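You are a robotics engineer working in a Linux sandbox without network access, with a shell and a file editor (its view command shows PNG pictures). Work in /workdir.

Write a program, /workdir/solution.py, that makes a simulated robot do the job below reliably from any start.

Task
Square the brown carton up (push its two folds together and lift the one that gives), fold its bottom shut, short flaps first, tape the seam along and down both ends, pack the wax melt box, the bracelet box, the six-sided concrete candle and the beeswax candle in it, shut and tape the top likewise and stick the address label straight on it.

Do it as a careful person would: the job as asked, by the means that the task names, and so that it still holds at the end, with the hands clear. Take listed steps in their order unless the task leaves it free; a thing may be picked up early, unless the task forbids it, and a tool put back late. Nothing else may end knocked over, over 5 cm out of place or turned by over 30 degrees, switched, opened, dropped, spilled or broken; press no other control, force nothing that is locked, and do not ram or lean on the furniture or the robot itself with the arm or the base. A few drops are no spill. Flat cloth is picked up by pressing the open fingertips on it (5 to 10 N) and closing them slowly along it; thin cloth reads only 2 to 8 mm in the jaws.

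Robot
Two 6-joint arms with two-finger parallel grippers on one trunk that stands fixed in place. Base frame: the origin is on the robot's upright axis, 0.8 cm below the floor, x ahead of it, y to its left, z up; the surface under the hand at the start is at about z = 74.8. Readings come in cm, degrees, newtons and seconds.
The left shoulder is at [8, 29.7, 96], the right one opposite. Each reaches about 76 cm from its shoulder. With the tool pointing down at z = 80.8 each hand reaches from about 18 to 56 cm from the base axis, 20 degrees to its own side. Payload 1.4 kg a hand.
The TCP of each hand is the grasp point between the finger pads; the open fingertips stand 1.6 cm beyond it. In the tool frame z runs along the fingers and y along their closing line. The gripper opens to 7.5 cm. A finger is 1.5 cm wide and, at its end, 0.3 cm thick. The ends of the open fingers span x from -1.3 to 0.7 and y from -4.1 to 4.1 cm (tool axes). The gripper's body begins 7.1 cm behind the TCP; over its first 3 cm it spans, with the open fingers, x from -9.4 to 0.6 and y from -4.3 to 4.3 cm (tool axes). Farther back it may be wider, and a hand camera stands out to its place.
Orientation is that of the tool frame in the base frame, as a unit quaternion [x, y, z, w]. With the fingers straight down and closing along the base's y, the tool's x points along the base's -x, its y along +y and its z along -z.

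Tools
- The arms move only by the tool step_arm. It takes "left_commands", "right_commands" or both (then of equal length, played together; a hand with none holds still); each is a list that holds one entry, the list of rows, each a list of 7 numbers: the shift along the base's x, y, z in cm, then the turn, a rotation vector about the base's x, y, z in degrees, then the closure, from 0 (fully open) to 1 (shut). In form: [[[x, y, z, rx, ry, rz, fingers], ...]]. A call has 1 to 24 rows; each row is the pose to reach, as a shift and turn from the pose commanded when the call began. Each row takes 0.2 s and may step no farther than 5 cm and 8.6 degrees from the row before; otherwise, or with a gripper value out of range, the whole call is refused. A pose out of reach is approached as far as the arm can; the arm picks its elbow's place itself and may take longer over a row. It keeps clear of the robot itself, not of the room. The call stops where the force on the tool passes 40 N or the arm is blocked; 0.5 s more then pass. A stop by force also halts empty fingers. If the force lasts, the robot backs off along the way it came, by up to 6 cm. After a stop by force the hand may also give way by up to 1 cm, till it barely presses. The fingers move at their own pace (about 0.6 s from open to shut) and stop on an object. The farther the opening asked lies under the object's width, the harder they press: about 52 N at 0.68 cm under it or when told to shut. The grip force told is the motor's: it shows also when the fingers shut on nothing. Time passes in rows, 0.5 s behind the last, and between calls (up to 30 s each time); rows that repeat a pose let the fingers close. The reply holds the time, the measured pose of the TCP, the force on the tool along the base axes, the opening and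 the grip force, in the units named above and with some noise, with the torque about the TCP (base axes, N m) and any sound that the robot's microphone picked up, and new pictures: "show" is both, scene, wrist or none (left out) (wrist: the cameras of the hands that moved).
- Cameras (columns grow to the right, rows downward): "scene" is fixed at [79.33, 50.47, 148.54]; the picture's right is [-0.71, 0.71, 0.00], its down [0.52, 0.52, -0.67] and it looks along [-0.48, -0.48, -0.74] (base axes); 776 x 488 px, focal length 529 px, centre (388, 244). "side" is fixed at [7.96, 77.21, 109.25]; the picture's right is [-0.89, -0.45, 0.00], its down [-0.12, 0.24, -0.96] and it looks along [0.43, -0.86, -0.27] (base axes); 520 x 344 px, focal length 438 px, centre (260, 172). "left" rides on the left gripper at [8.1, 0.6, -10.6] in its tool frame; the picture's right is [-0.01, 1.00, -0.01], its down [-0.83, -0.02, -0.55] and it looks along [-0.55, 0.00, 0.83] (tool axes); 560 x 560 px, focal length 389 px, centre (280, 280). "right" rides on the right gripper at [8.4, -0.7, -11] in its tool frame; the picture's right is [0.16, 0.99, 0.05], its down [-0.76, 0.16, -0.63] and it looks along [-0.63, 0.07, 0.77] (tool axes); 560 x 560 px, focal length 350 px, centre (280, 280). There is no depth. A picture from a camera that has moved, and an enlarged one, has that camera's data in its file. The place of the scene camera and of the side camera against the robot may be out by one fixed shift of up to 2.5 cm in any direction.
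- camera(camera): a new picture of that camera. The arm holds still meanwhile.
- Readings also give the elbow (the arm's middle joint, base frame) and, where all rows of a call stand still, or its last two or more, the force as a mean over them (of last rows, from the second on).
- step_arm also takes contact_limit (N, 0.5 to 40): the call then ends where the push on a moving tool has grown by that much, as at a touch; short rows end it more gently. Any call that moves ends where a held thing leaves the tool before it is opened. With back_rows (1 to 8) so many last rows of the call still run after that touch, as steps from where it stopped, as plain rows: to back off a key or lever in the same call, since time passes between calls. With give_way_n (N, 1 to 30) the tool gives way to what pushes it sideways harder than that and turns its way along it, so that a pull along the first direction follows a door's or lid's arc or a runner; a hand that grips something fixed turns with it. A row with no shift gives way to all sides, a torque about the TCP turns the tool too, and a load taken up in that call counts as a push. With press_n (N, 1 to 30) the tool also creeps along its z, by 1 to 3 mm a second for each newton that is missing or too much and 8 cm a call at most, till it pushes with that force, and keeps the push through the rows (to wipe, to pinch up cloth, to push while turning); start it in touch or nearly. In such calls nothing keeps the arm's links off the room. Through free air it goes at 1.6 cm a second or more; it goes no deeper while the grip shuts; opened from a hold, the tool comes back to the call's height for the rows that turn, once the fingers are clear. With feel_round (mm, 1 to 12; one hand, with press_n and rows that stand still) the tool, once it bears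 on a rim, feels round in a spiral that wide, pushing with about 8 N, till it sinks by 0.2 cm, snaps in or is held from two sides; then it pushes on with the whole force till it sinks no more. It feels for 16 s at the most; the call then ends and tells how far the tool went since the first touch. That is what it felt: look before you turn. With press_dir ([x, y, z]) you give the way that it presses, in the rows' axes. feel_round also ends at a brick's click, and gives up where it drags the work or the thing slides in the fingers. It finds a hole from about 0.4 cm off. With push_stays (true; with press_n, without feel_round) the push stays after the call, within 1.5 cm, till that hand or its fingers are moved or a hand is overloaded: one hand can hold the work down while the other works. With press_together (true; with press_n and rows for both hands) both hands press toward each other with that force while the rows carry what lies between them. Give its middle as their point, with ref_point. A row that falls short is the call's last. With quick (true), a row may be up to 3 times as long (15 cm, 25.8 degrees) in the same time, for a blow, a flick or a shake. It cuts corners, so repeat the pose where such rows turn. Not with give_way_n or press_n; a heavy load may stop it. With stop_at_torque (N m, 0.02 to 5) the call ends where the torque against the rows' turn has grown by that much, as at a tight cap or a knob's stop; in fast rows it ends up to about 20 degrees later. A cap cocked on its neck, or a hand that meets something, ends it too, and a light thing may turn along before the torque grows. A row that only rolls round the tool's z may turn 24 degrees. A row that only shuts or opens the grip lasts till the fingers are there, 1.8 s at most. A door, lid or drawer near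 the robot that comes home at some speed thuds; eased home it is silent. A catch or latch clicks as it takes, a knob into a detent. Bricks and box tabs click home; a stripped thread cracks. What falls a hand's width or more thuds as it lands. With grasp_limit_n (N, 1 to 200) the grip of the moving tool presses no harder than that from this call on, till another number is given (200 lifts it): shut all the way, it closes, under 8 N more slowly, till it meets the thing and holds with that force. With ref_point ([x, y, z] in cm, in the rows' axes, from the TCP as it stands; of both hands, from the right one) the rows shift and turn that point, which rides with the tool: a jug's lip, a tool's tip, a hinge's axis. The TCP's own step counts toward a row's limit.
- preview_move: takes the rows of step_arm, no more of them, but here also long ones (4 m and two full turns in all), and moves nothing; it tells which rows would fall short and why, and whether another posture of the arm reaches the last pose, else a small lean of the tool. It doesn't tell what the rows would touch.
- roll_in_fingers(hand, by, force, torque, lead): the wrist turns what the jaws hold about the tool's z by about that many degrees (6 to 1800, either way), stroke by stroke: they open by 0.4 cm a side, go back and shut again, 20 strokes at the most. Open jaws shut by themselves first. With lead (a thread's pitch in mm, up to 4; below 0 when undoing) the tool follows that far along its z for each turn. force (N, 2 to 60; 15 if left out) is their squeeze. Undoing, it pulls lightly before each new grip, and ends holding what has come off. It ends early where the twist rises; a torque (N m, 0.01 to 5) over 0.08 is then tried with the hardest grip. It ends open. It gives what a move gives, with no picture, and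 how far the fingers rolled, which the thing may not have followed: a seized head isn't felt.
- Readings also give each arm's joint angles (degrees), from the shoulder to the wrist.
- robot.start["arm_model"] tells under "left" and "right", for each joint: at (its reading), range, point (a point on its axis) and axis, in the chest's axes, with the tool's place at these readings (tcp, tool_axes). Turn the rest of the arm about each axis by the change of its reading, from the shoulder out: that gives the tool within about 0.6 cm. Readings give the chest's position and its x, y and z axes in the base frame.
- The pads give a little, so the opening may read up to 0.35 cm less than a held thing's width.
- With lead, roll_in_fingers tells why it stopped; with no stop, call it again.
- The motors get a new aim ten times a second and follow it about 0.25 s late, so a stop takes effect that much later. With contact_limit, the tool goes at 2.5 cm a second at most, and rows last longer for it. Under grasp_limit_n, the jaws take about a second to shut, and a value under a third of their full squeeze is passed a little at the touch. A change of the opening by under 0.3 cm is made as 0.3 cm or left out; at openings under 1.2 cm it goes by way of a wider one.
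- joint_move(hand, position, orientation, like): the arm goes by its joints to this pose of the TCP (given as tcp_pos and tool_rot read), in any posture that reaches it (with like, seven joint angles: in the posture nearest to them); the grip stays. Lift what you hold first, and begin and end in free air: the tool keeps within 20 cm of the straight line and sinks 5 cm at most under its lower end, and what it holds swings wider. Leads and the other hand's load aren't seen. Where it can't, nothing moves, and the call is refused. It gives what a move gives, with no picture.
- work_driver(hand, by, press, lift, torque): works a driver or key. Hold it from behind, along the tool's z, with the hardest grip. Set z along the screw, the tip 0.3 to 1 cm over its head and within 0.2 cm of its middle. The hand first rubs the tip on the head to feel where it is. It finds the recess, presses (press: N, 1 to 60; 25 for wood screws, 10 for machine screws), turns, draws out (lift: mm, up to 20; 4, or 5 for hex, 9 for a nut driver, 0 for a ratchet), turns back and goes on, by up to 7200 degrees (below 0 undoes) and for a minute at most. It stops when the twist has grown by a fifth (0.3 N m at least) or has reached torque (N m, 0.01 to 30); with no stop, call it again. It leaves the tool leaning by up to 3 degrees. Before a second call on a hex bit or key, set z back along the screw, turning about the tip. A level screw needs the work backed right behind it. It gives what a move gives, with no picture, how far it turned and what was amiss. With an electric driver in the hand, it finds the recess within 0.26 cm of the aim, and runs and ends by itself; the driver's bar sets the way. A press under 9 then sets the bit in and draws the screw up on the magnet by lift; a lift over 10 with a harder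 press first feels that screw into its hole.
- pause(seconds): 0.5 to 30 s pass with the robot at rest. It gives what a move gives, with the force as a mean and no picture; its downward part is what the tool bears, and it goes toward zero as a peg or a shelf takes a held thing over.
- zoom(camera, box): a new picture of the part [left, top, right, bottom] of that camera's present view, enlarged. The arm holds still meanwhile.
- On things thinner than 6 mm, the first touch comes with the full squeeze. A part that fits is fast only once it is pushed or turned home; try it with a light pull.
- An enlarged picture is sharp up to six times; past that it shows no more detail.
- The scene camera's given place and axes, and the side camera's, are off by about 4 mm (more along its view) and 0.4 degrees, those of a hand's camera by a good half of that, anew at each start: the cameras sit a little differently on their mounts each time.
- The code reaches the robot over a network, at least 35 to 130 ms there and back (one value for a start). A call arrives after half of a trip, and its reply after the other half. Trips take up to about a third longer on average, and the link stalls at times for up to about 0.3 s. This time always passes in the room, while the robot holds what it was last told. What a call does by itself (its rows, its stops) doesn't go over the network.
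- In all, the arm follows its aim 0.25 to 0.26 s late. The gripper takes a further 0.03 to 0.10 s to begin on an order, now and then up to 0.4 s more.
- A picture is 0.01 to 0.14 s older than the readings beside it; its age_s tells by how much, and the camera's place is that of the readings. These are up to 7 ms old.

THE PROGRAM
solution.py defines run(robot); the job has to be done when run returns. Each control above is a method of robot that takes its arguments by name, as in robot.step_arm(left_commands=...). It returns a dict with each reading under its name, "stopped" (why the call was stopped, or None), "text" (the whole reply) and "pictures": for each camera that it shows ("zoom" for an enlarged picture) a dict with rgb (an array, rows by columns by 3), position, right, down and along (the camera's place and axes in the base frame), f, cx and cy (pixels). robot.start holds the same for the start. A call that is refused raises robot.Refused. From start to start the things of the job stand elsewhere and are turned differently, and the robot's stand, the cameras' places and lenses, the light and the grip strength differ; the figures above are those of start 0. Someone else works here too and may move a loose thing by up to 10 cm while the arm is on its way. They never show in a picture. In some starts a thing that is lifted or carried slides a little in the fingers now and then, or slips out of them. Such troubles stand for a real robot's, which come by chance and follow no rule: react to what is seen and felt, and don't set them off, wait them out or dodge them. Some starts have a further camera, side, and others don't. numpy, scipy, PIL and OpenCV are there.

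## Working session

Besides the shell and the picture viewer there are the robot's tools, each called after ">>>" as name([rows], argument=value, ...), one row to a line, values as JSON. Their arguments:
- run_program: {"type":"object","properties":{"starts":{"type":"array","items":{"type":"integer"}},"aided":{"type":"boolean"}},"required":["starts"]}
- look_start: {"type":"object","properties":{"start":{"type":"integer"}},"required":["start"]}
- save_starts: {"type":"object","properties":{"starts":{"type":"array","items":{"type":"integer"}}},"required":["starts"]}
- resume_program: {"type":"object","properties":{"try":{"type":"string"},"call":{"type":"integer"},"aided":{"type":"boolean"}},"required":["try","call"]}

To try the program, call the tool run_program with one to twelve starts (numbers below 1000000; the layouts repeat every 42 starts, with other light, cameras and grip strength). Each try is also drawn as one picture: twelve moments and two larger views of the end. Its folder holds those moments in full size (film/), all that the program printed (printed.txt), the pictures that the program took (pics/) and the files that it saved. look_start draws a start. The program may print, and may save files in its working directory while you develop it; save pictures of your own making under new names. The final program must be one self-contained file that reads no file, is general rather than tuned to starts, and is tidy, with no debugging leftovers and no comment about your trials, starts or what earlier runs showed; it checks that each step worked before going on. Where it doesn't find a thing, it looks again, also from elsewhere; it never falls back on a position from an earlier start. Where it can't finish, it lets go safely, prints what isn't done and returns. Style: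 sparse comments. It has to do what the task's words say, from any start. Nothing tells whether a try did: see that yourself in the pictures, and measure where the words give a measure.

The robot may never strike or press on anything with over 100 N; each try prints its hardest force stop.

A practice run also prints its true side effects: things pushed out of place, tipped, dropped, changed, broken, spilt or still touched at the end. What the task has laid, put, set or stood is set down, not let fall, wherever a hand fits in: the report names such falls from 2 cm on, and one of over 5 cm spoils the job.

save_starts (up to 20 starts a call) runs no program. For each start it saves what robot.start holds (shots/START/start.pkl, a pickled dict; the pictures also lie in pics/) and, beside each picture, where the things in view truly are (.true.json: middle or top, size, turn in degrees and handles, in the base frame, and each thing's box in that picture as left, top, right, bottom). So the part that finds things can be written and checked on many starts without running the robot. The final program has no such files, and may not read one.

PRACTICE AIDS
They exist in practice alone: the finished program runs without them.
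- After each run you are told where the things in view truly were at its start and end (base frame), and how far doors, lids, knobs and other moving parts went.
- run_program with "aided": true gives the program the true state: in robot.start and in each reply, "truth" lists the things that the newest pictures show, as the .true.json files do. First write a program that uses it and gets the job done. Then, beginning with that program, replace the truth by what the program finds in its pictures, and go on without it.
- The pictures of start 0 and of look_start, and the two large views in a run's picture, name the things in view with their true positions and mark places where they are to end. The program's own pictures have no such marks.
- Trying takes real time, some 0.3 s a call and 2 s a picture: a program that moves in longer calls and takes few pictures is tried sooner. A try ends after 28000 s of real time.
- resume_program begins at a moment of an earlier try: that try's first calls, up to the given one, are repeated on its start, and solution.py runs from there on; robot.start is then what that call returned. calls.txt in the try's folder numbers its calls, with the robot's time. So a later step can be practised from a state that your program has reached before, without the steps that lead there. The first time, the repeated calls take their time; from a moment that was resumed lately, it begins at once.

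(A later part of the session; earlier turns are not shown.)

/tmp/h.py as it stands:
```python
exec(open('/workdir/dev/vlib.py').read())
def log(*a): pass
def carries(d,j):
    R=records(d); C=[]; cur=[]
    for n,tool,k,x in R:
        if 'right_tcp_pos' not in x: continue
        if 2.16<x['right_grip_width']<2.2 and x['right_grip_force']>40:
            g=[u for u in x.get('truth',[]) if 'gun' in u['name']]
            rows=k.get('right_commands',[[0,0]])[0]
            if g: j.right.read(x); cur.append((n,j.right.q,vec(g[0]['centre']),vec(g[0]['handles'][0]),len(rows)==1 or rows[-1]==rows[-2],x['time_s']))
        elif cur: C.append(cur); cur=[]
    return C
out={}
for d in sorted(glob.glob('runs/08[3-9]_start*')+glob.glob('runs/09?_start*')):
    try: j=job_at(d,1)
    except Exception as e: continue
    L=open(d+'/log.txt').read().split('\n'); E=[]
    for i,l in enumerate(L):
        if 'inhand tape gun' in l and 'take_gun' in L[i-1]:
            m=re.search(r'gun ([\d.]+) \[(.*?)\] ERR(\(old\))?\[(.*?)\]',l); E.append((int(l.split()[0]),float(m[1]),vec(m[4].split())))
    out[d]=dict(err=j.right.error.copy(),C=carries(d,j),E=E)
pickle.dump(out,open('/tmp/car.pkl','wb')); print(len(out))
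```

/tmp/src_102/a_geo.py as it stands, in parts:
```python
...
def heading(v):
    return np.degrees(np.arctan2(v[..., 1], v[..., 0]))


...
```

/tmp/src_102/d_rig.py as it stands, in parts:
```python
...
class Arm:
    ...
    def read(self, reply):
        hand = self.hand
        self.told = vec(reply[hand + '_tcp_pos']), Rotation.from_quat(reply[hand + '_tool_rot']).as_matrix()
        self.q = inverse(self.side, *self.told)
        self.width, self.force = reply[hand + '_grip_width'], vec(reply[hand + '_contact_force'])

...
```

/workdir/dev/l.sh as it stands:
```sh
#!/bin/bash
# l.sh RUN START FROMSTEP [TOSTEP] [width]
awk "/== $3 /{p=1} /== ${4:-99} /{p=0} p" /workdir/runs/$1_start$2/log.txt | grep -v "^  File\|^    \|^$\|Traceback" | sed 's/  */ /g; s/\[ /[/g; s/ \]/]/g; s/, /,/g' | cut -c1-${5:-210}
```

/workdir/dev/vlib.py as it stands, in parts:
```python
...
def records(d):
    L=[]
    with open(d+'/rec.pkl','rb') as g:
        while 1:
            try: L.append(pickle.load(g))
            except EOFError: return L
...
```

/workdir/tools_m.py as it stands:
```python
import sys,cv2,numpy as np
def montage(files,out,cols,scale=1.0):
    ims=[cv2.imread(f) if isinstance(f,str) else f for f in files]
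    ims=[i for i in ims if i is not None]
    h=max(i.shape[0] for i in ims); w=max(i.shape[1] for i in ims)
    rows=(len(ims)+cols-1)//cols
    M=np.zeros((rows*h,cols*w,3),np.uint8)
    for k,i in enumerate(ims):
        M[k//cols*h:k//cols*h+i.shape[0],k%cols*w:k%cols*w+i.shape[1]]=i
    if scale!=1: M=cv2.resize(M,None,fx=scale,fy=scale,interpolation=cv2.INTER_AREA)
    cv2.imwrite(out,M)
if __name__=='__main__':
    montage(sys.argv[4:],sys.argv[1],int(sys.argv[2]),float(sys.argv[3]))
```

```bash
cd /workdir; dev/l.sh 103 153 15 17 200
```

```text
767 1459s == 15 label
768 1462s look:865 R[41.9 -43.2 91.] F[1 -1 -1] w4.98 m30 C[46.3,7.1,79.5] y36 t90 w88/- B-,-,90,- T90,90,90,90 
770 1462s see label 0.63 [44.77 -47.06 81.55 -6.18] ERR[0.2 0.1 0.] -0
770 1462s label 1.1183753938752732 30.0 22.0 1.0 2.8 [20. 19. 19. 28. 21. 30.] [4. 4. 4. 0.93 3.52 4.]
771 1467s take_label:2324 R[36.8 -49.6 82.5] F[0 1 4] w1.98 m19 C[46.3,7.1,79.5] y36 t90 w88/- B-,-,90,- T90,90,90,90 
772 1468s take_label:2326 R[40.3 -48.1 81.3] F[-1 -1 3] w1.98 m20 C[46.3,7.1,79.5] y36 t90 w88/- B-,-,90,- T90,90,90,90 
773 1474s take_label:2327 R[40.3 -48. 81.3] F[-2 -1 1] w0.08 m20 C[46.3,7.1,79.5] y36 t90 w88/- B-,-,90,- T90,90,90,90 
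774 1476s take_label:2332 R[39.5 -48.5 83.1] F[3 0 -4] w0.03 m20 C[46.3,7.1,79.5] y36 t90 w88/- B-,-,90,- T90,90,90,90 
775 1478s take_label:2333 R[37.7 -49.4 89.7] F[0 0 -4] w0.03 m19 C[46.3,7.1,79.5] y36 t90 w88/- B-,-,90,- T90,90,90,90 
776 1479s look:865 L[43.7 8.2 96.1] F[-5 4 -4] w0.00 m38 C[46.3,7.1,79.5] y36 t90 w88/- B-,-,90,- T90,90,90,90 
778 1479s watch 0.47 [50.8 1.6 74.1 37. 90.3 90. 90. 90. 90. 90.] ERR[-0.1 0.6 0.3] 1 C[46.3,7.1,79.5] y36 t90 w88/- B-,-,90,- T90,90,90,90
779 1485s stand_by:812 L[14.5 53.6 101.2] F[1 3 2] w0.00 m23 C[46.3,7.1,79.5] y36 t90 w-/- B-,-,-,- T-,-,-,- 
781 1491s label:2347 R[49.1 -5.4 93.8] F[-4 -1 2] w0.03 m20 C[46.3,7.1,79.5] y36 t90 w88/92 B90,-,90,90 T90,90,90,90 
782 1492s settle:1210 R[49.3 -5.2 93.8] F[-6 -1 3] w0.03 m30 C[46.3,7.1,79.5] y36 t90 w88/92 B90,-,90,90 T90,90,90,90 
783 1495s label:2349 R[49.5 -5.2 87.9] F[-1 -1 4] w0.03 m28 C[46.3,7.1,79.5] y36 t90 w88/92 B90,-,90,90 T90,90,90,90 
783 1495s press 0.033459503026210806 45.0 -120.0 0.0 [28. 42. 45.]
785 1502s label:2352 L[54.5 0.8 90.5] F[-11 4 -1] w0.00 m24 C[46.3,7.1,79.5] y36 t90 w88/92 B90,-,-,90 T90,90,90,90 
786 1506s label:2353 L[54.4 0.5 85.1] F[-2 1 13] w0.00 m36 C[46.3,7.1,79.5] y36 t90 w88/92 B-,-,90,90 T90,90,90,90 
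787 1507s label:2355 R[49.5 -5.2 87.7] F[-1 0 0] w1.14 m28 C[46.3,7.1,79.5] y36 t90 w88/92 B-,-,90,90 T90,90,90,90 
788 1511s label:2356 R[45.8 -10.3 87.6] F[1 2 -3] w1.14 m17 C[46.3,7.1,79.5] y36 t90 w88/92 B-,-,90,90 T90,90,90,90 
789 1515s label:2357 L[51.6 -1.3 85.1] F[-5 4 13] w0.00 m33 C[46.3,7.1,79.5] y36 t90 w88/92 B-,-,90,90 T90,90,90,90 
791 1523s label:2358 L[49. -3.9 90.] F[0 0 -4] w0.00 m42 C[46.3,7.1,79.5] y36 t90 w88/92 B90,-,90,90 T90,90,90,90 
792 1527s stand_by:812 R[28. -42.4 101.1] F[2 1 -4] w1.14 m14 C[46.3,7.1,79.5] y36 t90 w88/92 B90,-,90,90 T90,90,90,90 
793 1529s look:865 L[45. 11.1 99.5] F[-1 1 -4] w0.00 m26 C[46.3,7.1,79.5] y36 t90 w88/92 B-,-,90,- T90,90,90,90 
795 1532s look:865 R[43.9 -8.9 98.4] F[-6 -2 -2] w1.14 m18 C[46.3,7.1,79.5] y36 t90 w88/92 B90,-,90,- T90,90,90,90 
797 1532s watch 0.46 [50.9 1.5 74.1 36.8 90.3 90. 90. 90. 90. 90.] ERR[0. 0.5 0.3] 1 C[46.3,7.1,79.5] y36 t90 w88/92 B90,-,90,- T90,90,90,90
797 1532s stuck 0.7713519091847265 [0.22 -4.94 11.3] -15.20628019500754
798 1534s == 16 smooth_label
799 1535s look:865 L[44.8 12.6 99.1] F[6 -5 4] w0.00 m31 C[46.3,7.1,79.5] y36 t90 w88/92 B90,-,90,- T90,90,90,90 
801 1537s look:865 R[44.5 -9. 99.7] F[-8 -1 -3] w1.14 m42 C[46.3,7.1,79.5] y36 t90 w88/92 B90,-,90,- T90,90,90,90 
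803 1537s watch 0.45 [51. 1.5 74.1 36.8 90.3 90. 90. 90. 90. 90.] ERR[0.1 0.6 0.3] 1 C[46.3,7.1,79.5] y36 t90 w88/92 B90,-,90,- T90,90,90,90
803 1537s stuck 0.7947058823529413 [0.2 -4.99 11.3] -15.085945317546294
804 1541s stand_by:812 R[28.1 -42.5 101.1] F[3 -1 4] w1.14 m14 C[46.3,7.1,79.5] y36 t90 w88/92 B-,-,90,- T90,90,90,90 
804 1541s press 0.0 35.0 -40.0 0.0 [29. 38. 41.]
805 1544s smooth_label:2377 L[57.3 0.9 89.5] F[2 -1 3] w0.00 m25 C[46.3,7.1,79.5] y36 t90 w88/92 B-,-,90,90 T90,90,90,90 
810 1569s smooth_label:2378 L[58.8 -2.4 86.7] F[-4 2 -3] w0.00 m9 C[46.3,7.1,79.5] y36 t90 w88/92 B-,-,90,90 T90,90,90,90 
812 1576s stand_by:812 L[14.6 53.7 101.] F[2 4 3] w0.00 m12 C[46.3,7.1,79.5] y36 t90 w-/- B-,-,-,- T-,-,-,- 
```

```bash
cd /workdir; sed -n 1,40p src/i_pack.py; cat > /tmp/lab.py <<'EOF'
import sys
exec(open('/workdir/dev/vlib.py').read())
d='/workdir/runs/%s_start%s'%(sys.argv[1],sys.argv[2]); a,b=int(sys.argv[3]),int(sys.argv[4])
for n,tool,k,x in records(d):
    if a<=n<=b:
        T={t['name']:t for t in x.get('truth',[])}
        L=T.get('address label')
        R=Rotation.from_quat(x['right_tool_rot']).as_matrix() if 'right_tool_rot' in x else None
        print(n,tool,x.get('right_tcp_pos'),x.get('right_grip_width'), None if R is None else round(float(heading(R[:,2])),1), x.get('right_joint angles'), L and (L['centre'],L['yaw'],L.get('size'),L.get('tilt')))
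EOF
python3 /tmp/lab.py 103 153 770 798
```

```text
# ---------------------------------------------------------------- packing and labelling

FLOOR, OVER_FLAPS = 2 * BOARD, TALL + FLAP + 2
SPREAD_FLAP = ((12, 0, 5.5), (0, 0, 5.5), (-20, 2, 5.5), (-45, 4, 5.3), (-70, 5, 5), (-95, 6, 4.5), (-110, 7, 4.3))
LABEL_SPOT = vec(-1, -3.1, 0)
LABEL_IN_JAWS = .01


def canted(good, grasp, rotvec):
    """The grasp as it sets the good down on one edge, which keeps the wrist off the long flaps."""
    S = turn(rotvec)
    return grasp._replace(point=dot(S, grasp.point[..., None, :]) + good.width / 2 * sin(norm(rotvec, axis=-1))[..., None] * Z,
                          R=S @ grasp.R)


def pinch_label(azimuth, dip, flip):
    """Level jaws on the free end of the label, at the corner that they come from."""
    z = toward(azimuth) * cos(dip)[..., None] - np.multiply.outer(sin(dip), Z)
    point = -5.6 * X - np.multiply.outer(np.clip(azimuth / 13, -2.6, 2.6), Y)
    return Aim(point, frame(z, np.multiply.outer(flip, Z)), by=ZERO)


def lay_label(azimuth, flip, top, height):
    """The label's far end comes to the carton first, and both its sides are level."""
    level = pinch_label(azimuth, 0 * azimuth, flip)
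    return level._replace(point=level.point + LABEL_SPOT + np.multiply.outer(top + height, Z),
                          R=turn(np.multiply.outer(6.5 * height, Y)) @ level.R)


def press_label(top, R, x, z, down=0.):
    return Aim(LABEL_SPOT + vec(x, 0, top + z), R, 1, -down * Z)


class Packer(Taper):
    def packing_site(self):
        sites = self.sites(range(36, 52), range(-4, 13), range(40, 86, 5))
        aims = {arm: [push_short_flap(arm.side, TALL, *stage) for stage in ((-110, 0, 4.3, -1), (-85, 0, 9.5), (100, 0, 4.3))]
                for arm in self.rig.arms}
770 zoom None None None None ([44.6, -47.2, 81.5], -96.0, [7.6, 11.4, 0.0], 0)
771 step_arm [32.09, -52.55, 82.95] 1.98 18.9 [-66.8, 35.5, 0.0, 119.8, 15.4, 24.8, 1.0] ([44.6, -47.2, 81.5], -96.0, [7.6, 11.4, 0.0], 0)
772 step_arm [35.98, -50.93, 82.44] 1.98 18.8 [-60.3, 36.3, 0.0, 124.7, -6.1, 24.3, 16.8] ([44.6, -47.2, 81.5], -96.0, [7.6, 11.4, 0.0], 0)
773 step_arm [35.97, -50.84, 82.44] 0.08 18.9 [-60.3, 36.4, 0.0, 124.9, -6.6, 24.1, 17.6] ([44.6, -47.2, 81.6], -96.0, [7.6, 11.4, 0.0], 0)
774 step_arm [35.02, -51.33, 84.15] 0.03 18.5 [-62.0, 32.8, 0.0, 123.7, 1.9, 24.4, 13.8] ([43.5, -47.4, 82.5], -96.0, [7.6, 11.4, 0.0], 6)
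775 step_arm [33.01, -52.19, 90.45] 0.03 18.5 [-65.3, 22.9, 0.0, 118.0, 25.4, 24.7, 5.2] ([40.4, -48.7, 86.2], -89.0, [7.6, 11.4, 0.0], 41)
776 step_arm [33.0, -52.14, 90.48] 0.03 18.5 [-65.3, 22.9, 0.0, 117.9, 25.7, 24.7, 5.2] ([40.4, -48.6, 86.2], -89.0, [7.6, 11.4, 0.0], 41)
777 camera None None None None ([40.4, -48.6, 86.2], -89.0, [7.6, 11.4, 0.0], 41)
778 zoom None None None None ([40.4, -48.6, 86.2], -89.0, [7.6, 11.4, 0.0], 41)
779 step_arm [33.0, -52.14, 90.48] 0.03 18.5 [-65.3, 22.9, 0.0, 117.9, 25.8, 24.7, 5.2] ([40.4, -48.6, 86.2], -89.0, [7.6, 11.4, 0.0], 41)
780 step_arm [46.69, -6.31, 97.26] 0.03 64.6 [10.6, 24.6, 0.0, 122.8, -39.3, 37.4, 76.6] ([53.3, -3.3, 90.0], -65.0, [7.6, 11.4, 0.0], 44)
781 step_arm [46.72, -6.29, 97.39] 0.03 64.6 [10.6, 24.6, 0.0, 122.8, -39.7, 37.4, 77.1] ([53.4, -2.8, 90.6], -68.0, [7.6, 11.4, 0.0], 36)
782 step_arm [46.97, -6.13, 97.44] 0.03 64.3 [10.8, 25.0, 0.0, 122.1, -39.7, 37.6, 77.2] ([53.7, -2.8, 90.7], -69.0, [7.6, 11.4, 0.0], 36)
783 step_arm [47.27, -6.09, 91.51] 0.03 64.3 [10.8, 35.8, 0.0, 123.3, -51.8, 37.7, 77.2] ([54.4, -2.1, 86.7], -72.0, [7.6, 11.4, 0.0], 17)
784 step_arm [47.28, -6.09, 91.52] 0.03 64.4 [10.8, 35.8, 0.0, 123.3, -51.9, 37.7, 77.2] ([54.3, -2.1, 86.6], -71.0, [7.6, 11.4, 0.0], 17)
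785 step_arm [47.27, -6.09, 91.52] 0.03 64.4 [10.8, 35.8, 0.0, 123.3, -51.9, 37.7, 77.2] ([54.3, -2.1, 86.7], -71.0, [7.6, 11.4, 0.0], 17)
786 step_arm [47.42, -6.1, 91.29] 0.03 63.5 [10.9, 36.0, 0.0, 123.5, -52.1, 38.7, 77.4] ([54.6, -2.1, 86.5], -68.0, [7.6, 11.4, 0.0], 20)
787 step_arm [47.28, -6.09, 91.33] 1.14 63.9 [10.9, 35.9, 0.0, 123.7, -52.3, 38.3, 77.5] ([54.4, -2.2, 86.3], -68.0, [7.6, 11.4, 0.0], 25)
788 step_arm [43.58, -11.32, 90.75] 1.14 62.7 [3.7, 29.7, 0.0, 135.3, -53.2, 32.8, 72.0] ([54.3, -2.6, 85.1], -68.0, [7.6, 11.4, 0.0], 4)
789 step_arm [43.53, -11.31, 90.74] 1.14 62.9 [3.7, 29.7, 0.0, 135.3, -53.1, 32.7, 71.9] ([54.3, -2.6, 85.0], -68.0, [7.6, 11.4, 0.0], 0)
790 step_arm [43.53, -11.31, 90.74] 1.14 62.9 [3.7, 29.7, 0.0, 135.3, -53.1, 32.7, 71.9] ([54.3, -2.6, 85.0], -68.0, [7.6, 11.4, 0.0], 0)
791 step_arm [43.53, -11.31, 90.74] 1.14 62.9 [3.7, 29.7, 0.0, 135.3, -53.1, 32.7, 71.9] ([54.3, -2.6, 85.0], -68.0, [7.6, 11.4, 0.0], 0)
792 step_arm [25.79, -44.37, 105.08] 1.14 -34.7 [-36.0, -27.6, 0.0, 113.7, 57.6, 89.2, -2.8] ([54.3, -2.6, 85.0], -68.0, [7.6, 11.4, 0.0], 0)
793 step_arm [25.69, -44.37, 105.04] 1.14 -35.0 [-36.0, -27.6, 0.0, 113.7, 57.8, 89.4, -2.9] ([54.3, -2.6, 85.0], -68.0, [7.6, 11.4, 0.0], 0)
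794 camera None None None None ([54.3, -2.6, 85.0], -68.0, [7.6, 11.4, 0.0], 0)
795 step_arm [43.47, -8.72, 101.88] 1.14 56.8 [17.1, 12.1, 0.0, 92.5, 40.0, 64.3, 31.7] ([54.3, -2.6, 85.0], -68.0, [7.6, 11.4, 0.0], 0)
796 camera None None None None ([54.3, -2.6, 85.0], -68.0, [7.6, 11.4, 0.0], 0)
797 zoom None None None None ([54.3, -2.6, 85.0], -68.0, [7.6, 11.4, 0.0], 0)
798 pause [43.47, -8.7, 101.9] 1.14 56.9 [17.1, 12.1, 0.0, 92.5, 40.0, 64.2, 31.8] ([54.3, -2.6, 85.0], -68.0, [7.6, 11.4, 0.0], 0)
```

```bash
cd /workdir; for s in 181 182 183 184 185 186 187 188 189 190 191; do grep -h " label [0-9]\| stuck " runs/103_start$s/log.txt | grep -v see | head -2 | cut -c1-130; done; a=$(grep "== 15" runs/103_start182/log.txt | cut -d' ' -f1); python3 /tmp/lab.py 103 182 $((a+3)) $((a+22))
```

```text
39 57s label 0.67 [ 49.2  -47.01  81.75   1.59] ERR[-0.   0.1  0.2] 1
599 1147s label 0.047190325691255045 25.0 12.0 1.0 2.8 [12.  9. 10. 23. 15. 24.] [4.   4.   4.   0.93 3.39 4.  ]
41 66s label 0.72 [ 41.21 -48.32  82.28  -1.79] ERR[-0.1 -0.   0.2] 0
584 1149s label 0.11134931366187284 25.0 12.0 1.0 2.8 [10.  8.  8. 22. 13. 23.] [3.74 4.   4.   0.93 3.39 4.  ]
41 65s label 0.72 [ 58.46 -37.82  81.45  10.41] ERR[ 0.1 -0.1 -0. ] -1
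577 1155s label 0.0 35.0 16.0 1.0 2.8 [12. 10. 11. 21. 13. 21.] [4.   4.   4.   0.88 3.45 4.  ]
41 63s label 0.67 [ 67.9  -40.21  82.15  -8.  ] ERR[-0.4 -0.   0.3] -0
635 1237s label 0.16263434155265044 35.0 16.0 1.0 2.8 [33. 30. 31. 25. 17. 25.] [4.   4.   4.   0.88 3.46 4.  ]
42 69s label 0.71 [ 51.86 -44.1   81.49 -12.12] ERR[-0.1  0.1  0.2] -0
603 1182s label 0.0 25.0 12.0 1.0 2.8 [14. 15. 13. 24. 17. 25.] [4.   2.23 4.   0.93 3.37 4.  ]
42 68s label 0.75 [ 38.36 -47.33  81.65   5.52] ERR[-0.1 -0.1  0.5] -0
672 1301s label 0.1949675999789047 25.0 12.0 1.0 2.8 [ 9. 12.  7. 20. 12. 21.] [4.   4.   4.   0.93 3.34 4.  ]
41 62s label 0.74 [ 39.11 -56.58  81.63  36.43] ERR[-0.2  0.3  0.2] 0
580 1132s label 1.1115404540451643 -45.0 12.0 1.0 2.8 [13. 11. 10. 10.  4. 11.] [4.   3.44 4.   1.03 2.78 4.  ]
41 65s label 0.69 [ 44.86 -51.3   81.39 -12.35] ERR[-0.1  0.1  0.3] -0
623 1281s label 0.0 25.0 12.0 1.0 2.8 [17. 12. 13. 21. 13. 22.] [4.   4.   4.   0.93 3.36 4.  ]
41 64s label 0.74 [ 41.1  -40.09  81.36 -30.36] ERR[-0.3  0.   0.4] -0
645 1283s label 0.052716059529706774 -30.0 12.0 -1.0 3.4 [10.  9.  9. 20. 11. 22.] [4.   3.58 4.   0.48 3.7  4.  ]
41 66s label 0.69 [ 48.04 -39.28  81.18  31.88] ERR[ 0.1 -0.1 -0. ] -0
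602 1204s label 0.3857670650768783 20.0 16.0 1.0 2.8 [11. 13.  6. 19.  9. 20.] [4.   4.   4.   0.95 3.55 4.  ]
41 65s label 0.71 [ 44.61 -47.36  82.72  15.51] ERR[0.  0.  0.2] -0
583 1144s label 0.2650335950595353 20.0 12.0 1.0 2.8 [ 8. 10.  9. 17.  7. 19.] [4.   4.   4.   0.95 3.55 4.  ]
584 zoom None None None None ([41.3, -48.3, 82.1], -92.0, [7.6, 11.4, 0.0], 0)
585 step_arm [32.57, -50.89, 82.6] 1.98 23.8 [-66.7, 44.5, 0.0, 115.7, 21.7, 13.7, -0.7] ([41.3, -48.3, 82.1], -92.0, [7.6, 11.4, 0.0], 0)
586 step_arm [36.17, -49.4, 81.69] 1.98 23.7 [-60.3, 44.6, 0.0, 123.5, -12.3, 14.2, 26.4] ([41.3, -48.3, 82.1], -92.0, [7.6, 11.4, 0.0], 0)
587 step_arm [36.27, -49.46, 82.28] 0.04 24.1 [-60.3, 44.5, 0.0, 123.5, -13.5, 12.6, 27.6] ([41.3, -48.3, 82.5], -91.0, [7.6, 11.4, 0.0], 1)
588 step_arm [35.37, -49.66, 83.96] 0.04 23.5 [-61.7, 40.0, 0.0, 123.3, -3.2, 13.6, 22.1] ([40.5, -48.4, 83.3], -91.0, [7.6, 11.4, 0.0], 13)
589 step_arm [33.55, -50.58, 90.35] 0.04 23.7 [-65.1, 30.4, 0.0, 116.8, 27.7, 13.3, 6.7] ([38.2, -49.5, 88.3], -91.0, [7.6, 11.4, 0.0], 27)
590 step_arm [33.52, -50.47, 90.35] 0.04 23.9 [-65.0, 30.4, 0.0, 116.8, 28.2, 13.3, 6.4] ([38.2, -49.5, 88.3], -91.0, [7.6, 11.4, 0.0], 27)
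591 camera None None None None ([38.2, -49.5, 88.3], -91.0, [7.6, 11.4, 0.0], 27)
592 zoom None None None None ([38.2, -49.5, 88.3], -91.0, [7.6, 11.4, 0.0], 27)
593 step_arm [33.52, -50.47, 90.35] 0.04 23.9 [-65.0, 30.4, 0.0, 116.8, 28.2, 13.3, 6.4] ([38.2, -49.5, 88.3], -91.0, [7.6, 11.4, 0.0], 27)
594 step_arm [45.32, -8.14, 94.14] 0.04 60.7 [9.3, 22.1, 0.0, 128.5, -33.3, 41.9, 77.0] ([47.5, -4.0, 92.0], -55.0, [7.6, 11.4, 0.0], 34)
595 step_arm [45.46, -8.12, 94.28] 0.04 60.3 [9.3, 22.1, 0.0, 128.6, -33.9, 42.2, 77.9] ([47.7, -4.0, 92.3], -55.0, [7.6, 11.4, 0.0], 32)
596 step_arm [45.49, -8.12, 94.1] 0.04 60.4 [9.3, 22.4, 0.0, 128.5, -33.9, 42.2, 77.9] ([47.7, -4.0, 92.0], -55.0, [7.6, 11.4, 0.0], 33)
597 step_arm [45.77, -8.17, 94.39] 0.04 60.1 [9.2, 22.4, 0.0, 128.0, -33.9, 42.2, 77.9] ([48.0, -4.0, 92.3], -55.0, [7.6, 11.4, 0.0], 32)
598 step_arm [45.82, -8.11, 88.35] 0.04 60.3 [9.3, 33.8, 0.0, 129.3, -45.8, 42.3, 77.9] ([48.5, -3.6, 87.3], -55.0, [7.6, 11.4, 0.0], 19)
599 step_arm [45.84, -8.12, 88.37] 0.04 60.3 [9.3, 33.8, 0.0, 129.3, -45.9, 42.3, 77.9] ([48.5, -3.7, 87.3], -55.0, [7.6, 11.4, 0.0], 19)
600 step_arm [45.87, -8.14, 88.29] 0.04 60.1 [9.3, 33.9, 0.0, 129.3, -45.9, 42.6, 77.9] ([48.4, -3.8, 87.3], -56.0, [7.6, 11.4, 0.0], 36)
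601 step_arm [45.84, -8.14, 88.31] 1.14 60.2 [9.2, 34.0, 0.0, 129.4, -46.3, 42.4, 77.9] ([48.3, -3.9, 87.0], -56.0, [7.6, 11.4, 0.0], 32)
602 step_arm [41.75, -12.78, 88.33] 1.14 59.2 [2.2, 27.6, 0.0, 141.1, -48.3, 37.0, 73.4] ([48.2, -4.0, 86.6], -56.0, [7.6, 11.4, 0.0], 17)
603 step_arm [41.67, -12.8, 88.3] 1.14 59.3 [2.2, 27.6, 0.0, 141.2, -48.3, 37.0, 73.4] ([48.1, -4.1, 85.6], -56.0, [7.6, 11.4, 0.0], 0)
```

```bash
cd /workdir; ls runs/103_start153/pics | tail -24; ls runs/103_start153/film; sed -n 1,140p src/d_rig.py
```

```text
852_left.json
852_left.png
854_right.json
854_right.png
855_zoom.json
855_zoom.png
858_left.json
858_left.png
860_right.json
860_right.png
861_zoom.json
861_zoom.png
873_right.json
873_right.png
874_zoom.json
874_zoom.png
876_right.json
876_right.png
878_right.json
878_right.png
883_right.json
883_right.png
884_zoom.json
884_zoom.png
00_0s.png
01_53s.png
02_130s.png
03_191s.png
04_267s.png
05_382s.png
06_594s.png
07_813s.png
08_1004s.png
09_1173s.png
10_1445s.png
11_1607s.png


# ---------------------------------------------------------------- the robot

# How far the truth may lie from the readings: joint zeros, TCP shift, base tilt, camera shift, camera turn.
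ARM_ERROR = vec(.6, .6, .8, 3.2, 2.2, 3., .3, .3, .3, .4, .4, .4, .25, .25, .4, .25, .25, .25)
SCENE_ERROR = vec(1.4, 1.4, 1.4, .4, .4, .4)
VIEW_SPREAD = vec(.15, .15, .15, .3, .3, .3)
LEANS = np.stack(grid(*[range(-18, 19, 3)] * 3), -1)
Order = namedtuple('Order', 'p R grip')


def lack(value, wanted):
    """A cost that is 0 where the value is ample and 3 where it is nil."""
    return 3 * np.maximum(0, 1 - value / wanted) ** 2


def told_place(picture):
    return vec(picture['position']), np.column_stack([picture[key] for key in ('right', 'down', 'along')])


def row_named(text):
    return int(re.search(r'row (\d+)', text)[1])


class Arm:
    """Translates between true poses on one side and readings and orders on the other."""

    def __init__(self, hand, start):
        self.hand, self.side = hand, 1 if hand == 'left' else -1
        self.error = 0 * ARM_ERROR
        self.read(start)
        p, R = self.told
        self.order, self.adrift, self.idle = Order(p, R, 0), False, False
        eye, axes = told_place(start['pictures'][hand])
        self.mount = (eye - p) @ R, R.T @ axes
        self.let_go()

    def read(self, reply):
        hand = self.hand
        self.told = vec(reply[hand + '_tcp_pos']), Rotation.from_quat(reply[hand + '_tool_rot']).as_matrix()
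        self.q = inverse(self.side, *self.told)
        self.width, self.force = reply[hand + '_grip_width'], vec(reply[hand + '_contact_force'])

    def carry(self, shape, weight=0.):
        p, R = self.pose()
        self.load, self.weight, self.gripped = (corners(shape) - p) @ R, weight, self.width

    def let_go(self):
        self.load, self.weight, self.gripped = np.zeros((0, 3)), 0., 0.

    def assume(self, error):
        """The TCP's shift is that in the middle of the work space, which fixes the shift of the base."""
        middle = vec(43, 27 * self.side, 92)
        self.error = np.r_[error[:6], ZERO, error[9:]]
        self.error[6:9] = middle + error[6:9] - self.point(ZERO, inverse(self.side, middle, frame(-Z, Y)))

    def base_shift(self, q):
        """A large one fades as the arm straightens."""
        half = (q[..., 2] - FOREARM_BEND) / 2
        outward = toward(-self.side * q[..., 0]) @ self.error[6:9] * sin(q[..., 1] + half)
        return np.clip(4.5 * sin(half) / (abs(outward) + .01), .2, 1)[..., None] * self.error[6:9]

    def true(self, points, q):
        return (points - shoulder(self.side)) @ turn(-self.error[9:12]) + shoulder(self.side) + self.base_shift(q)

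    def pose(self, q=None):
        q = (self.q if q is None else q) + self.error[:6]
        p, R, _ = skeleton(self.side, q)
        return self.true(p, q), turn(self.error[9:12]) @ R

    def point(self, by=TIP, q=None):
        p, R = self.pose(q)
        return p + R @ by

    def camera(self, q=None):
        p, R = self.pose(q)
        offset, axes = twisted(self.mount, self.error[12:])
        return p + R @ offset, R @ axes

    def joints(self, point, R, by=TIP):
        """The joint readings at which the tool's point `by` truly is at the given point."""
        tilt, base, shift = turn(self.error[9:12]), shoulder(self.side), self.error[6:9]
        for _ in range(1 + int(norm(shift))):
            q = inverse(self.side, (point - R @ by - base - shift) @ tilt + base, tilt.T @ R)
            shift = self.base_shift(q)
        return q - self.error[:6]

    def at(self, q, grip=None):
        return Order(*skeleton(self.side, np.clip(q, JOINT_LOW - 3.5, JOINT_HIGH + 3.5))[:2], grip)

    def to(self, point, R, grip=None, force=ZERO, by=TIP):
        """The order under which the soft joints bear the load and push with the force at that pose."""
        q = self.joints(point, R, by)
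        if margin(q) < -2:
            options = self.joints(point, turn(LEANS) @ R, by)
            q = options[np.argmin(norm(LEANS, axis=1) - 5 * np.minimum(margin(options), -2))]
        nudged = q + np.degrees(1e-4) * np.eye(6)
        torque = (self.point(by, nudged) - self.point(by, q)) @ force
        if self.weight:
            middle = self.load.mean(0)
            torque += (self.point(middle, nudged) - self.point(middle, q))[:, 2] * self.weight
        return self.at(q + 1e4 * torque / JOINT_STIFFNESS, grip)

    def shifted(self, shift, grip=None):
        return Order(self.order.p + shift, self.order.R, grip)

    def balls(self, q=None, opening=None):
        """Spheres that cover the sagging load, the hand and the arm; the last six are the upper arm."""
        q = (self.q if q is None else q) + self.error[:6]
        p, R, (motor, knuckle, elbow, root) = skeleton(self.side, q)
        local = np.vstack([np.insert(self.load, 3, self.weight / 2, 1), hand_balls(self.width if opening is None else opening)])
        links = [motor, *np.linspace(knuckle, elbow, 7), *np.linspace(elbow, root, 7)[1:]]
        centres = np.concatenate([p[..., None, :] + local[:, :3] @ np.swapaxes(R, -1, -2), np.stack(links, -2)], -2)
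        return self.true(centres, q[..., None, :]), np.r_[local[:, 3], [4.4] * len(links)]

    def distance(self, centres, radii):
        """From one set of spheres, or from each of many."""
        own, sizes = self.balls()
        gaps = np.full(centres.shape[:-1], 99.)
        near = ((centres > own.min(0) - 16) & (centres < own.max(0) + 16)).all(-1)
        gaps[near] = (cdist(centres[near], own) - sizes).min(1)
        return (gaps - radii).min(-1)


class Rig:
    """Moves both arms clear of the obstacles and takes pictures."""

    BODY = [cuboid(-20, 16.3, -42, 42, 60, 89.3), column(-3, 0, 6, 89, 170, 6)]
    WALLS = [cuboid(-60, 90, 78, 99, 60, 170), cuboid(-60, 90, -99, -78, 60, 170)]

    def __init__(self, robot, obstacles):
        self.robot, self.obstacles = robot, obstacles
        self.left, self.right = self.arms = [Arm(hand, robot.start) for hand in ('left', 'right')]
        self.scene_picture, self.scene_error = robot.start['pictures']['scene'], 0 * SCENE_ERROR
        self.random, self.attempt, self.heard = np.random.default_rng(0), 0, ''
        self.body_margin = 0

    @property
    def troubles(self):
```

```bash
cd /workdir; dev/l.sh 103 189 17 19 170 | head -50; cat > /tmp/gun.py <<'EOF'
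import sys
exec(open('/workdir/dev/vlib.py').read())
d='/workdir/runs/%s_start%s'%(sys.argv[1],sys.argv[2]); a,b=int(sys.argv[3]),int(sys.argv[4])
for n,tool,k,x in records(d):
    if a<=n<=b:
        T={t['name']:t for t in x.get('truth',[])}
        L=T.get('red tape gun')
        print(n,tool,x.get('right_tcp_pos'),x.get('right_grip_width'), L and {k:v for k,v in L.items() if k not in ('name','box','boxes')})
EOF
python3 /tmp/gun.py 103 189 690 704
```

```text
688 1392s == 17 put_gun_back
689 1394s look:865 R[49.5 -34.9 89.1] F[-8 2 -2] w1.13 m26 C[45.6,5.1,79.0] y36 t90 w90/90 B90,-,-,90 T90,-,90,90 
691 1394s see tape gun 0.71 [56.89 -36. 76.54 271.08 0. 0. 1.] ERR[-0.1 0.1 0.1] -1
691 1394s shift tape gun [48.7 -22.44 76.54 -4.57] flaw 0.0 price 1.4 [22. 17. 15. 18.] 35.0 0.0 0.0
692 1399s pick:1249 R[55. -30.8 80.3] F[-11 -2 0] w5.04 m17 C[45.6,5.1,79.0] y36 t90 w90/90 B90,-,-,90 T90,-,90,90 
693 1399s see tape gun 0.61 [57.05 -35.88 76.54 270.96 0. 0. 1.] ERR[0. 0.2 0.1] -1
693 1399s see tape gun 0.68 [57.04 -35.9 76.54 270.79 0. 0. 1.] ERR[0. 0.2 0.1] -1
694 1402s pick:1255 R[55. -30.8 74.9] F[0 -1 3] w5.04 m20 C[45.6,5.1,79.0] y36 t90 w90/90 B90,-,90,90 T90,-,-,90 
694 1402s down 0.19135716738229291
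695 1402s see tape gun 0.59 [57.07 -35.83 76.54 271.47 0. 0. 1.] ERR[0.1 0.3 0.1] -1
696 1403s take:1218 R[55. -30.7 74.8] F[6 1 2] w2.18 m21 C[45.6,5.1,79.0] y36 t90 w90/90 B90,-,90,90 T90,-,-,90 
697 1405s pick:1261 R[55. -30.7 80.4] F[2 1 -8] w2.18 m15 C[45.6,5.1,79.0] y36 t90 w90/90 B90,-,-,90 T90,-,90,90 
698 1409s put:1293 !!STOP stopped in row 14 (right hand): the held thing left the tool; the commanded pose is now the measured one R[48.3 -25. 90.9] F[1 0 0] w0.00 m18 C[
698 1409s !!TROUBLE stopped in row 14 (right hand): the held thing left the tool; the commanded pose is now the measured one
699 1410s release:1229 R[48.3 -25. 90.8] F[5 0 0] w3.99 m49 C[45.6,5.1,79.0] y36 t90 w90/90 B90,-,-,90 T90,-,90,90 
701 1412s look:865 R[47.9 -24.5 88.3] F[-7 -1 -2] w3.99 m42 C[45.6,5.1,79.0] y36 t90 w90/90 B90,-,-,90 T90,-,90,90 
703 1412s see tape gun 0.22 [48.33 -22.68 76.54 -82.51 0. 0. 1.] ERR[4.7 1.1 -1.9] 5
704 1416s look:865 R[36.1 -27.5 92.] F[4 0 0] w3.99 m20 C[45.6,5.1,79.0] y36 t90 w90/90 B90,-,-,90 T90,-,90,90 
706 1419s look:865 R[51.9 -37.1 92.7] F[-7 3 -2] w3.99 m23 C[45.6,5.1,79.0] y36 t90 w90/90 B90,-,-,90 T90,-,90,90 
708 1421s look:865 R[39.8 -26.2 89.8] F[-4 2 1] w3.99 m21 C[45.6,5.1,79.0] y36 t90 w90/90 B90,-,-,90 T90,-,90,90 
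710 1422s look:865 R[51. -25. 94.7] F[-7 3 -1] w3.99 m23 C[45.6,5.1,79.0] y36 t90 w90/90 B90,-,-,90 T90,-,90,90 
712 1427s look:865 R[37.1 -37.1 91.1] F[6 -3 1] w3.99 m28 C[45.6,5.1,79.0] y36 t90 w90/90 B90,-,-,90 T90,-,90,90 
714 1429s look:865 R[50.6 -40.8 92.6] F[-7 4 -1] w3.99 m28 C[45.6,5.1,79.0] y36 t90 w90/90 B90,-,-,90 T90,-,90,90 
716 1431s look:865 R[40.1 -24.9 91.5] F[6 -1 -1] w3.99 m26 C[45.6,5.1,79.0] y36 t90 w90/90 B90,-,-,90 T90,-,90,90 
718 1433s look:865 R[49.6 -23. 90.8] F[-6 1 -1] w3.99 m30 C[45.6,5.1,79.0] y36 t90 w90/90 B90,-,-,90 T90,-,90,90 
720 1438s look:865 R[30.3 -42.7 90.8] F[5 -3 0] w3.99 m31 C[45.6,5.1,79.0] y36 t90 w90/90 B90,-,-,- T90,-,-,90 
722 1440s look:865 R[48.2 -39.1 93.7] F[-6 2 -2] w3.99 m32 C[45.6,5.1,79.0] y36 t90 w90/90 B90,-,-,90 T90,-,90,90 
724 1443s look:865 R[30.3 -22.9 89.7] F[-1 -1 2] w3.99 m14 C[45.6,5.1,79.0] y36 t90 w90/90 B90,-,-,90 T90,-,90,90 
726 1446s look:865 R[44.3 -20.7 91.9] F[3 -2 0] w3.99 m18 C[45.6,5.1,79.0] y36 t90 w90/90 B90,-,-,90 T90,-,90,90 
728 1452s look:865 R[26. -29.6 91.8] F[5 0 1] w3.99 m19 C[45.6,5.1,79.0] y36 t90 w90/90 B90,-,-,90 T90,-,90,90 
730 1454s look:865 R[45.3 -35.1 92.5] F[-6 2 -1] w3.99 m24 C[45.6,5.1,79.0] y36 t90 w90/90 B90,-,-,90 T90,-,90,90 
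732 1457s look:865 R[22.4 -16.1 92.6] F[4 1 1] w3.99 m16 C[45.6,5.1,79.0] y36 t90 w90/90 B90,-,90,- T90,-,90,90 
734 1460s look:865 R[47.1 -14.5 90.2] F[-6 0 1] w3.99 m21 C[45.6,5.1,79.0] y36 t90 w90/90 B90,-,-,90 T90,90,90,90 
736 1466s look:865 R[31.1 -33.4 91.4] F[6 1 0] w3.99 m17 C[45.6,5.1,79.0] y36 t90 w90/90 B90,-,-,90 T90,-,90,90 
738 1469s look:865 R[44.7 -39.6 91.1] F[-7 3 -2] w3.99 m21 C[45.6,5.1,79.0] y36 t90 w90/90 B90,-,-,90 T90,-,90,90 
740 1471s look:865 R[27.3 -20.9 91.7] F[4 -2 0] w3.99 m22 C[45.6,5.1,79.0] y36 t90 w90/90 B90,-,-,90 T90,-,90,90 
742 1473s look:865 R[41. -20.1 94.] F[-5 0 -1] w3.99 m26 C[45.6,5.1,79.0] y36 t90 w90/90 B90,-,-,90 T90,-,90,90 
744 1480s look:865 R[27.1 -38.2 93.4] F[2 0 1] w3.99 m19 C[45.6,5.1,79.0] y36 t90 w90/90 B90,-,-,- T90,-,-,90 
746 1482s look:865 R[43.4 -40.1 89.8] F[-5 3 -1] w3.99 m25 C[45.6,5.1,79.0] y36 t90 w90/90 B90,-,-,90 T90,-,90,90 
748 1485s look:865 R[28.5 -25.4 89.8] F[3 -3 -2] w3.99 m20 C[45.6,5.1,79.0] y36 t90 w90/90 B90,-,-,90 T90,-,90,90 
750 1487s look:865 R[41.9 -16.6 91.8] F[-6 1 0] w3.99 m24 C[45.6,5.1,79.0] y36 t90 w90/90 B90,-,-,90 T90,90,90,90 
751 1487s !!TROUBLE the tape gun was not found
752 1493s look:865 R[39.3 -26.8 89.8] F[-2 1 -1] w3.99 m34 C[45.6,5.1,79.0] y36 t90 w90/90 B90,-,-,90 T90,-,90,90 
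754 1493s see tape gun 0.21 [47.25 -19.16 76.54 92.22 0. 0. 1.] ERR[3.7 4.6 -1.9] 0
755 1497s look:865 R[31.9 -29.5 92.6] F[-6 -2 -2] w3.99 m9 C[45.6,5.1,79.0] y36 t90 w90/90 B90,-,-,90 T90,-,90,90 
757 1499s look:865 R[47.6 -27.6 94.6] F[-5 0 -1] w3.99 m11 C[45.6,5.1,79.0] y36 t90 w90/90 B90,-,-,90 T90,-,90,90 
759 1502s look:865 R[24.5 -12.2 91.] F[2 3 -1] w3.99 m11 C[45.6,5.1,79.0] y36 t90 w90/90 B90,-,90,90 T90,-,90,90 
761 1504s look:865 R[42.8 -19.9 91.8] F[-7 -1 -2] w3.99 m13 C[45.6,5.1,79.0] y36 t90 w90/90 B90,-,-,90 T90,-,90,90 
763 1509s look:865 R[26.3 -26.9 89.6] F[1 1 0] w3.99 m20 C[45.6,5.1,79.0] y36 t90 w90/90 B90,-,-,90 T90,-,90,90 
765 1511s look:865 R[43.5 -27.1 91.7] F[-7 -3 -1] w3.99 m20 C[45.6,5.1,79.0] y36 t90 w90/90 B90,-,-,90 T90,-,90,90 
690 camera None None {'centre': [57.0, -36.1, 76.4], 'size': [30.7, 12.5, 5.8], 'yaw': -88.0, 'tilt': 0, 'foot_top_z': [73.5, 79.3], 'handles': [[54.9, -26.9, 76.4]]}
691 zoom None None {'centre': [57.0, -36.1, 76.4], 'size': [30.7, 12.5, 5.8], 'yaw': -88.0, 'tilt': 0, 'foot_top_z': [73.5, 79.3], 'handles': [[54.9, -26.9, 76.4]]}
692 step_arm [54.73, -29.85, 81.77] 5.04 {'centre': [57.0, -36.1, 76.4], 'size': [30.7, 12.5, 5.8], 'yaw': -88.0, 'tilt': 0, 'foot_top_z': [73.5, 79.3], 'handles': [[54.9, -26.9, 76.4]]}
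693 camera None None {'centre': [57.0, -36.1, 76.4], 'size': [30.7, 12.5, 5.8], 'yaw': -88.0, 'tilt': 0, 'foot_top_z': [73.5, 79.3], 'handles': [[54.9, -26.9, 76.4]]}
694 step_arm [54.77, -29.81, 76.38] 5.04 {'centre': [57.0, -36.1, 76.4], 'size': [30.7, 12.5, 5.8], 'yaw': -88.0, 'tilt': 0, 'foot_top_z': [73.5, 79.3], 'handles': [[54.9, -26.9, 76.4]]}
695 camera None None {'centre': [57.0, -36.1, 76.4], 'size': [30.7, 12.5, 5.8], 'yaw': -88.0, 'tilt': 0, 'foot_top_z': [73.5, 79.3], 'handles': [[54.9, -26.9, 76.4]]}
696 step_arm [54.74, -29.79, 76.28] 2.18 {'centre': [57.0, -36.1, 76.4], 'size': [30.7, 12.5, 5.8], 'yaw': -88.0, 'tilt': 0, 'foot_top_z': [73.5, 79.3], 'handles': [[54.9, -26.9, 76.4]]}
697 step_arm [54.72, -29.78, 81.96] 2.18 {'centre': [56.9, -36.0, 81.8], 'size': [30.7, 12.5, 5.8], 'yaw': -88.0, 'tilt': 1, 'foot_top_z': [78.7, 84.8], 'handles': [[54.8, -26.7, 81.9]]}
698 step_arm [47.29, -24.88, 92.45] 0.0 {'centre': [43.6, -23.8, 78.4], 'size': [30.7, 12.5, 5.8], 'yaw': 2.0, 'tilt': 90, 'foot_top_z': [67.1, 89.8], 'handles': [[34.3, -24.0, 76.7]]}
699 step_arm [47.26, -24.87, 92.43] 3.99 {'centre': [43.6, -23.8, 78.4], 'size': [30.7, 12.5, 5.8], 'yaw': 2.0, 'tilt': 90, 'foot_top_z': [67.1, 89.8], 'handles': [[34.3, -24.0, 76.7]]}
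700 joint_move [47.27, -24.9, 92.41] 3.99 {'centre': [43.6, -23.8, 78.4], 'size': [30.7, 12.5, 5.8], 'yaw': 2.0, 'tilt': 90, 'foot_top_z': [67.1, 89.8], 'handles': [[34.3, -24.0, 76.7]]}
701 step_arm [47.16, -24.55, 90.12] 3.99 {'centre': [43.6, -23.8, 78.4], 'size': [30.7, 12.5, 5.8], 'yaw': 2.0, 'tilt': 90, 'foot_top_z': [67.1, 89.8], 'handles': [[34.3, -24.0, 76.7]]}
702 camera None None {'centre': [43.6, -23.8, 78.4], 'size': [30.7, 12.5, 5.8], 'yaw': 2.0, 'tilt': 90, 'foot_top_z': [67.1, 89.8], 'handles': [[34.3, -24.0, 76.7]]}
703 zoom None None {'centre': [43.6, -23.8, 78.4], 'size': [30.7, 12.5, 5.8], 'yaw': 2.0, 'tilt': 90, 'foot_top_z': [67.1, 89.8], 'handles': [[34.3, -24.0, 76.7]]}
704 step_arm [35.69, -27.08, 93.51] 3.99 {'centre': [43.6, -23.8, 78.4], 'size': [30.7, 12.5, 5.8], 'yaw': 2.0, 'tilt': 90, 'foot_top_z': [67.1, 89.8], 'handles': [[34.3, -24.0, 76.7]]}
```

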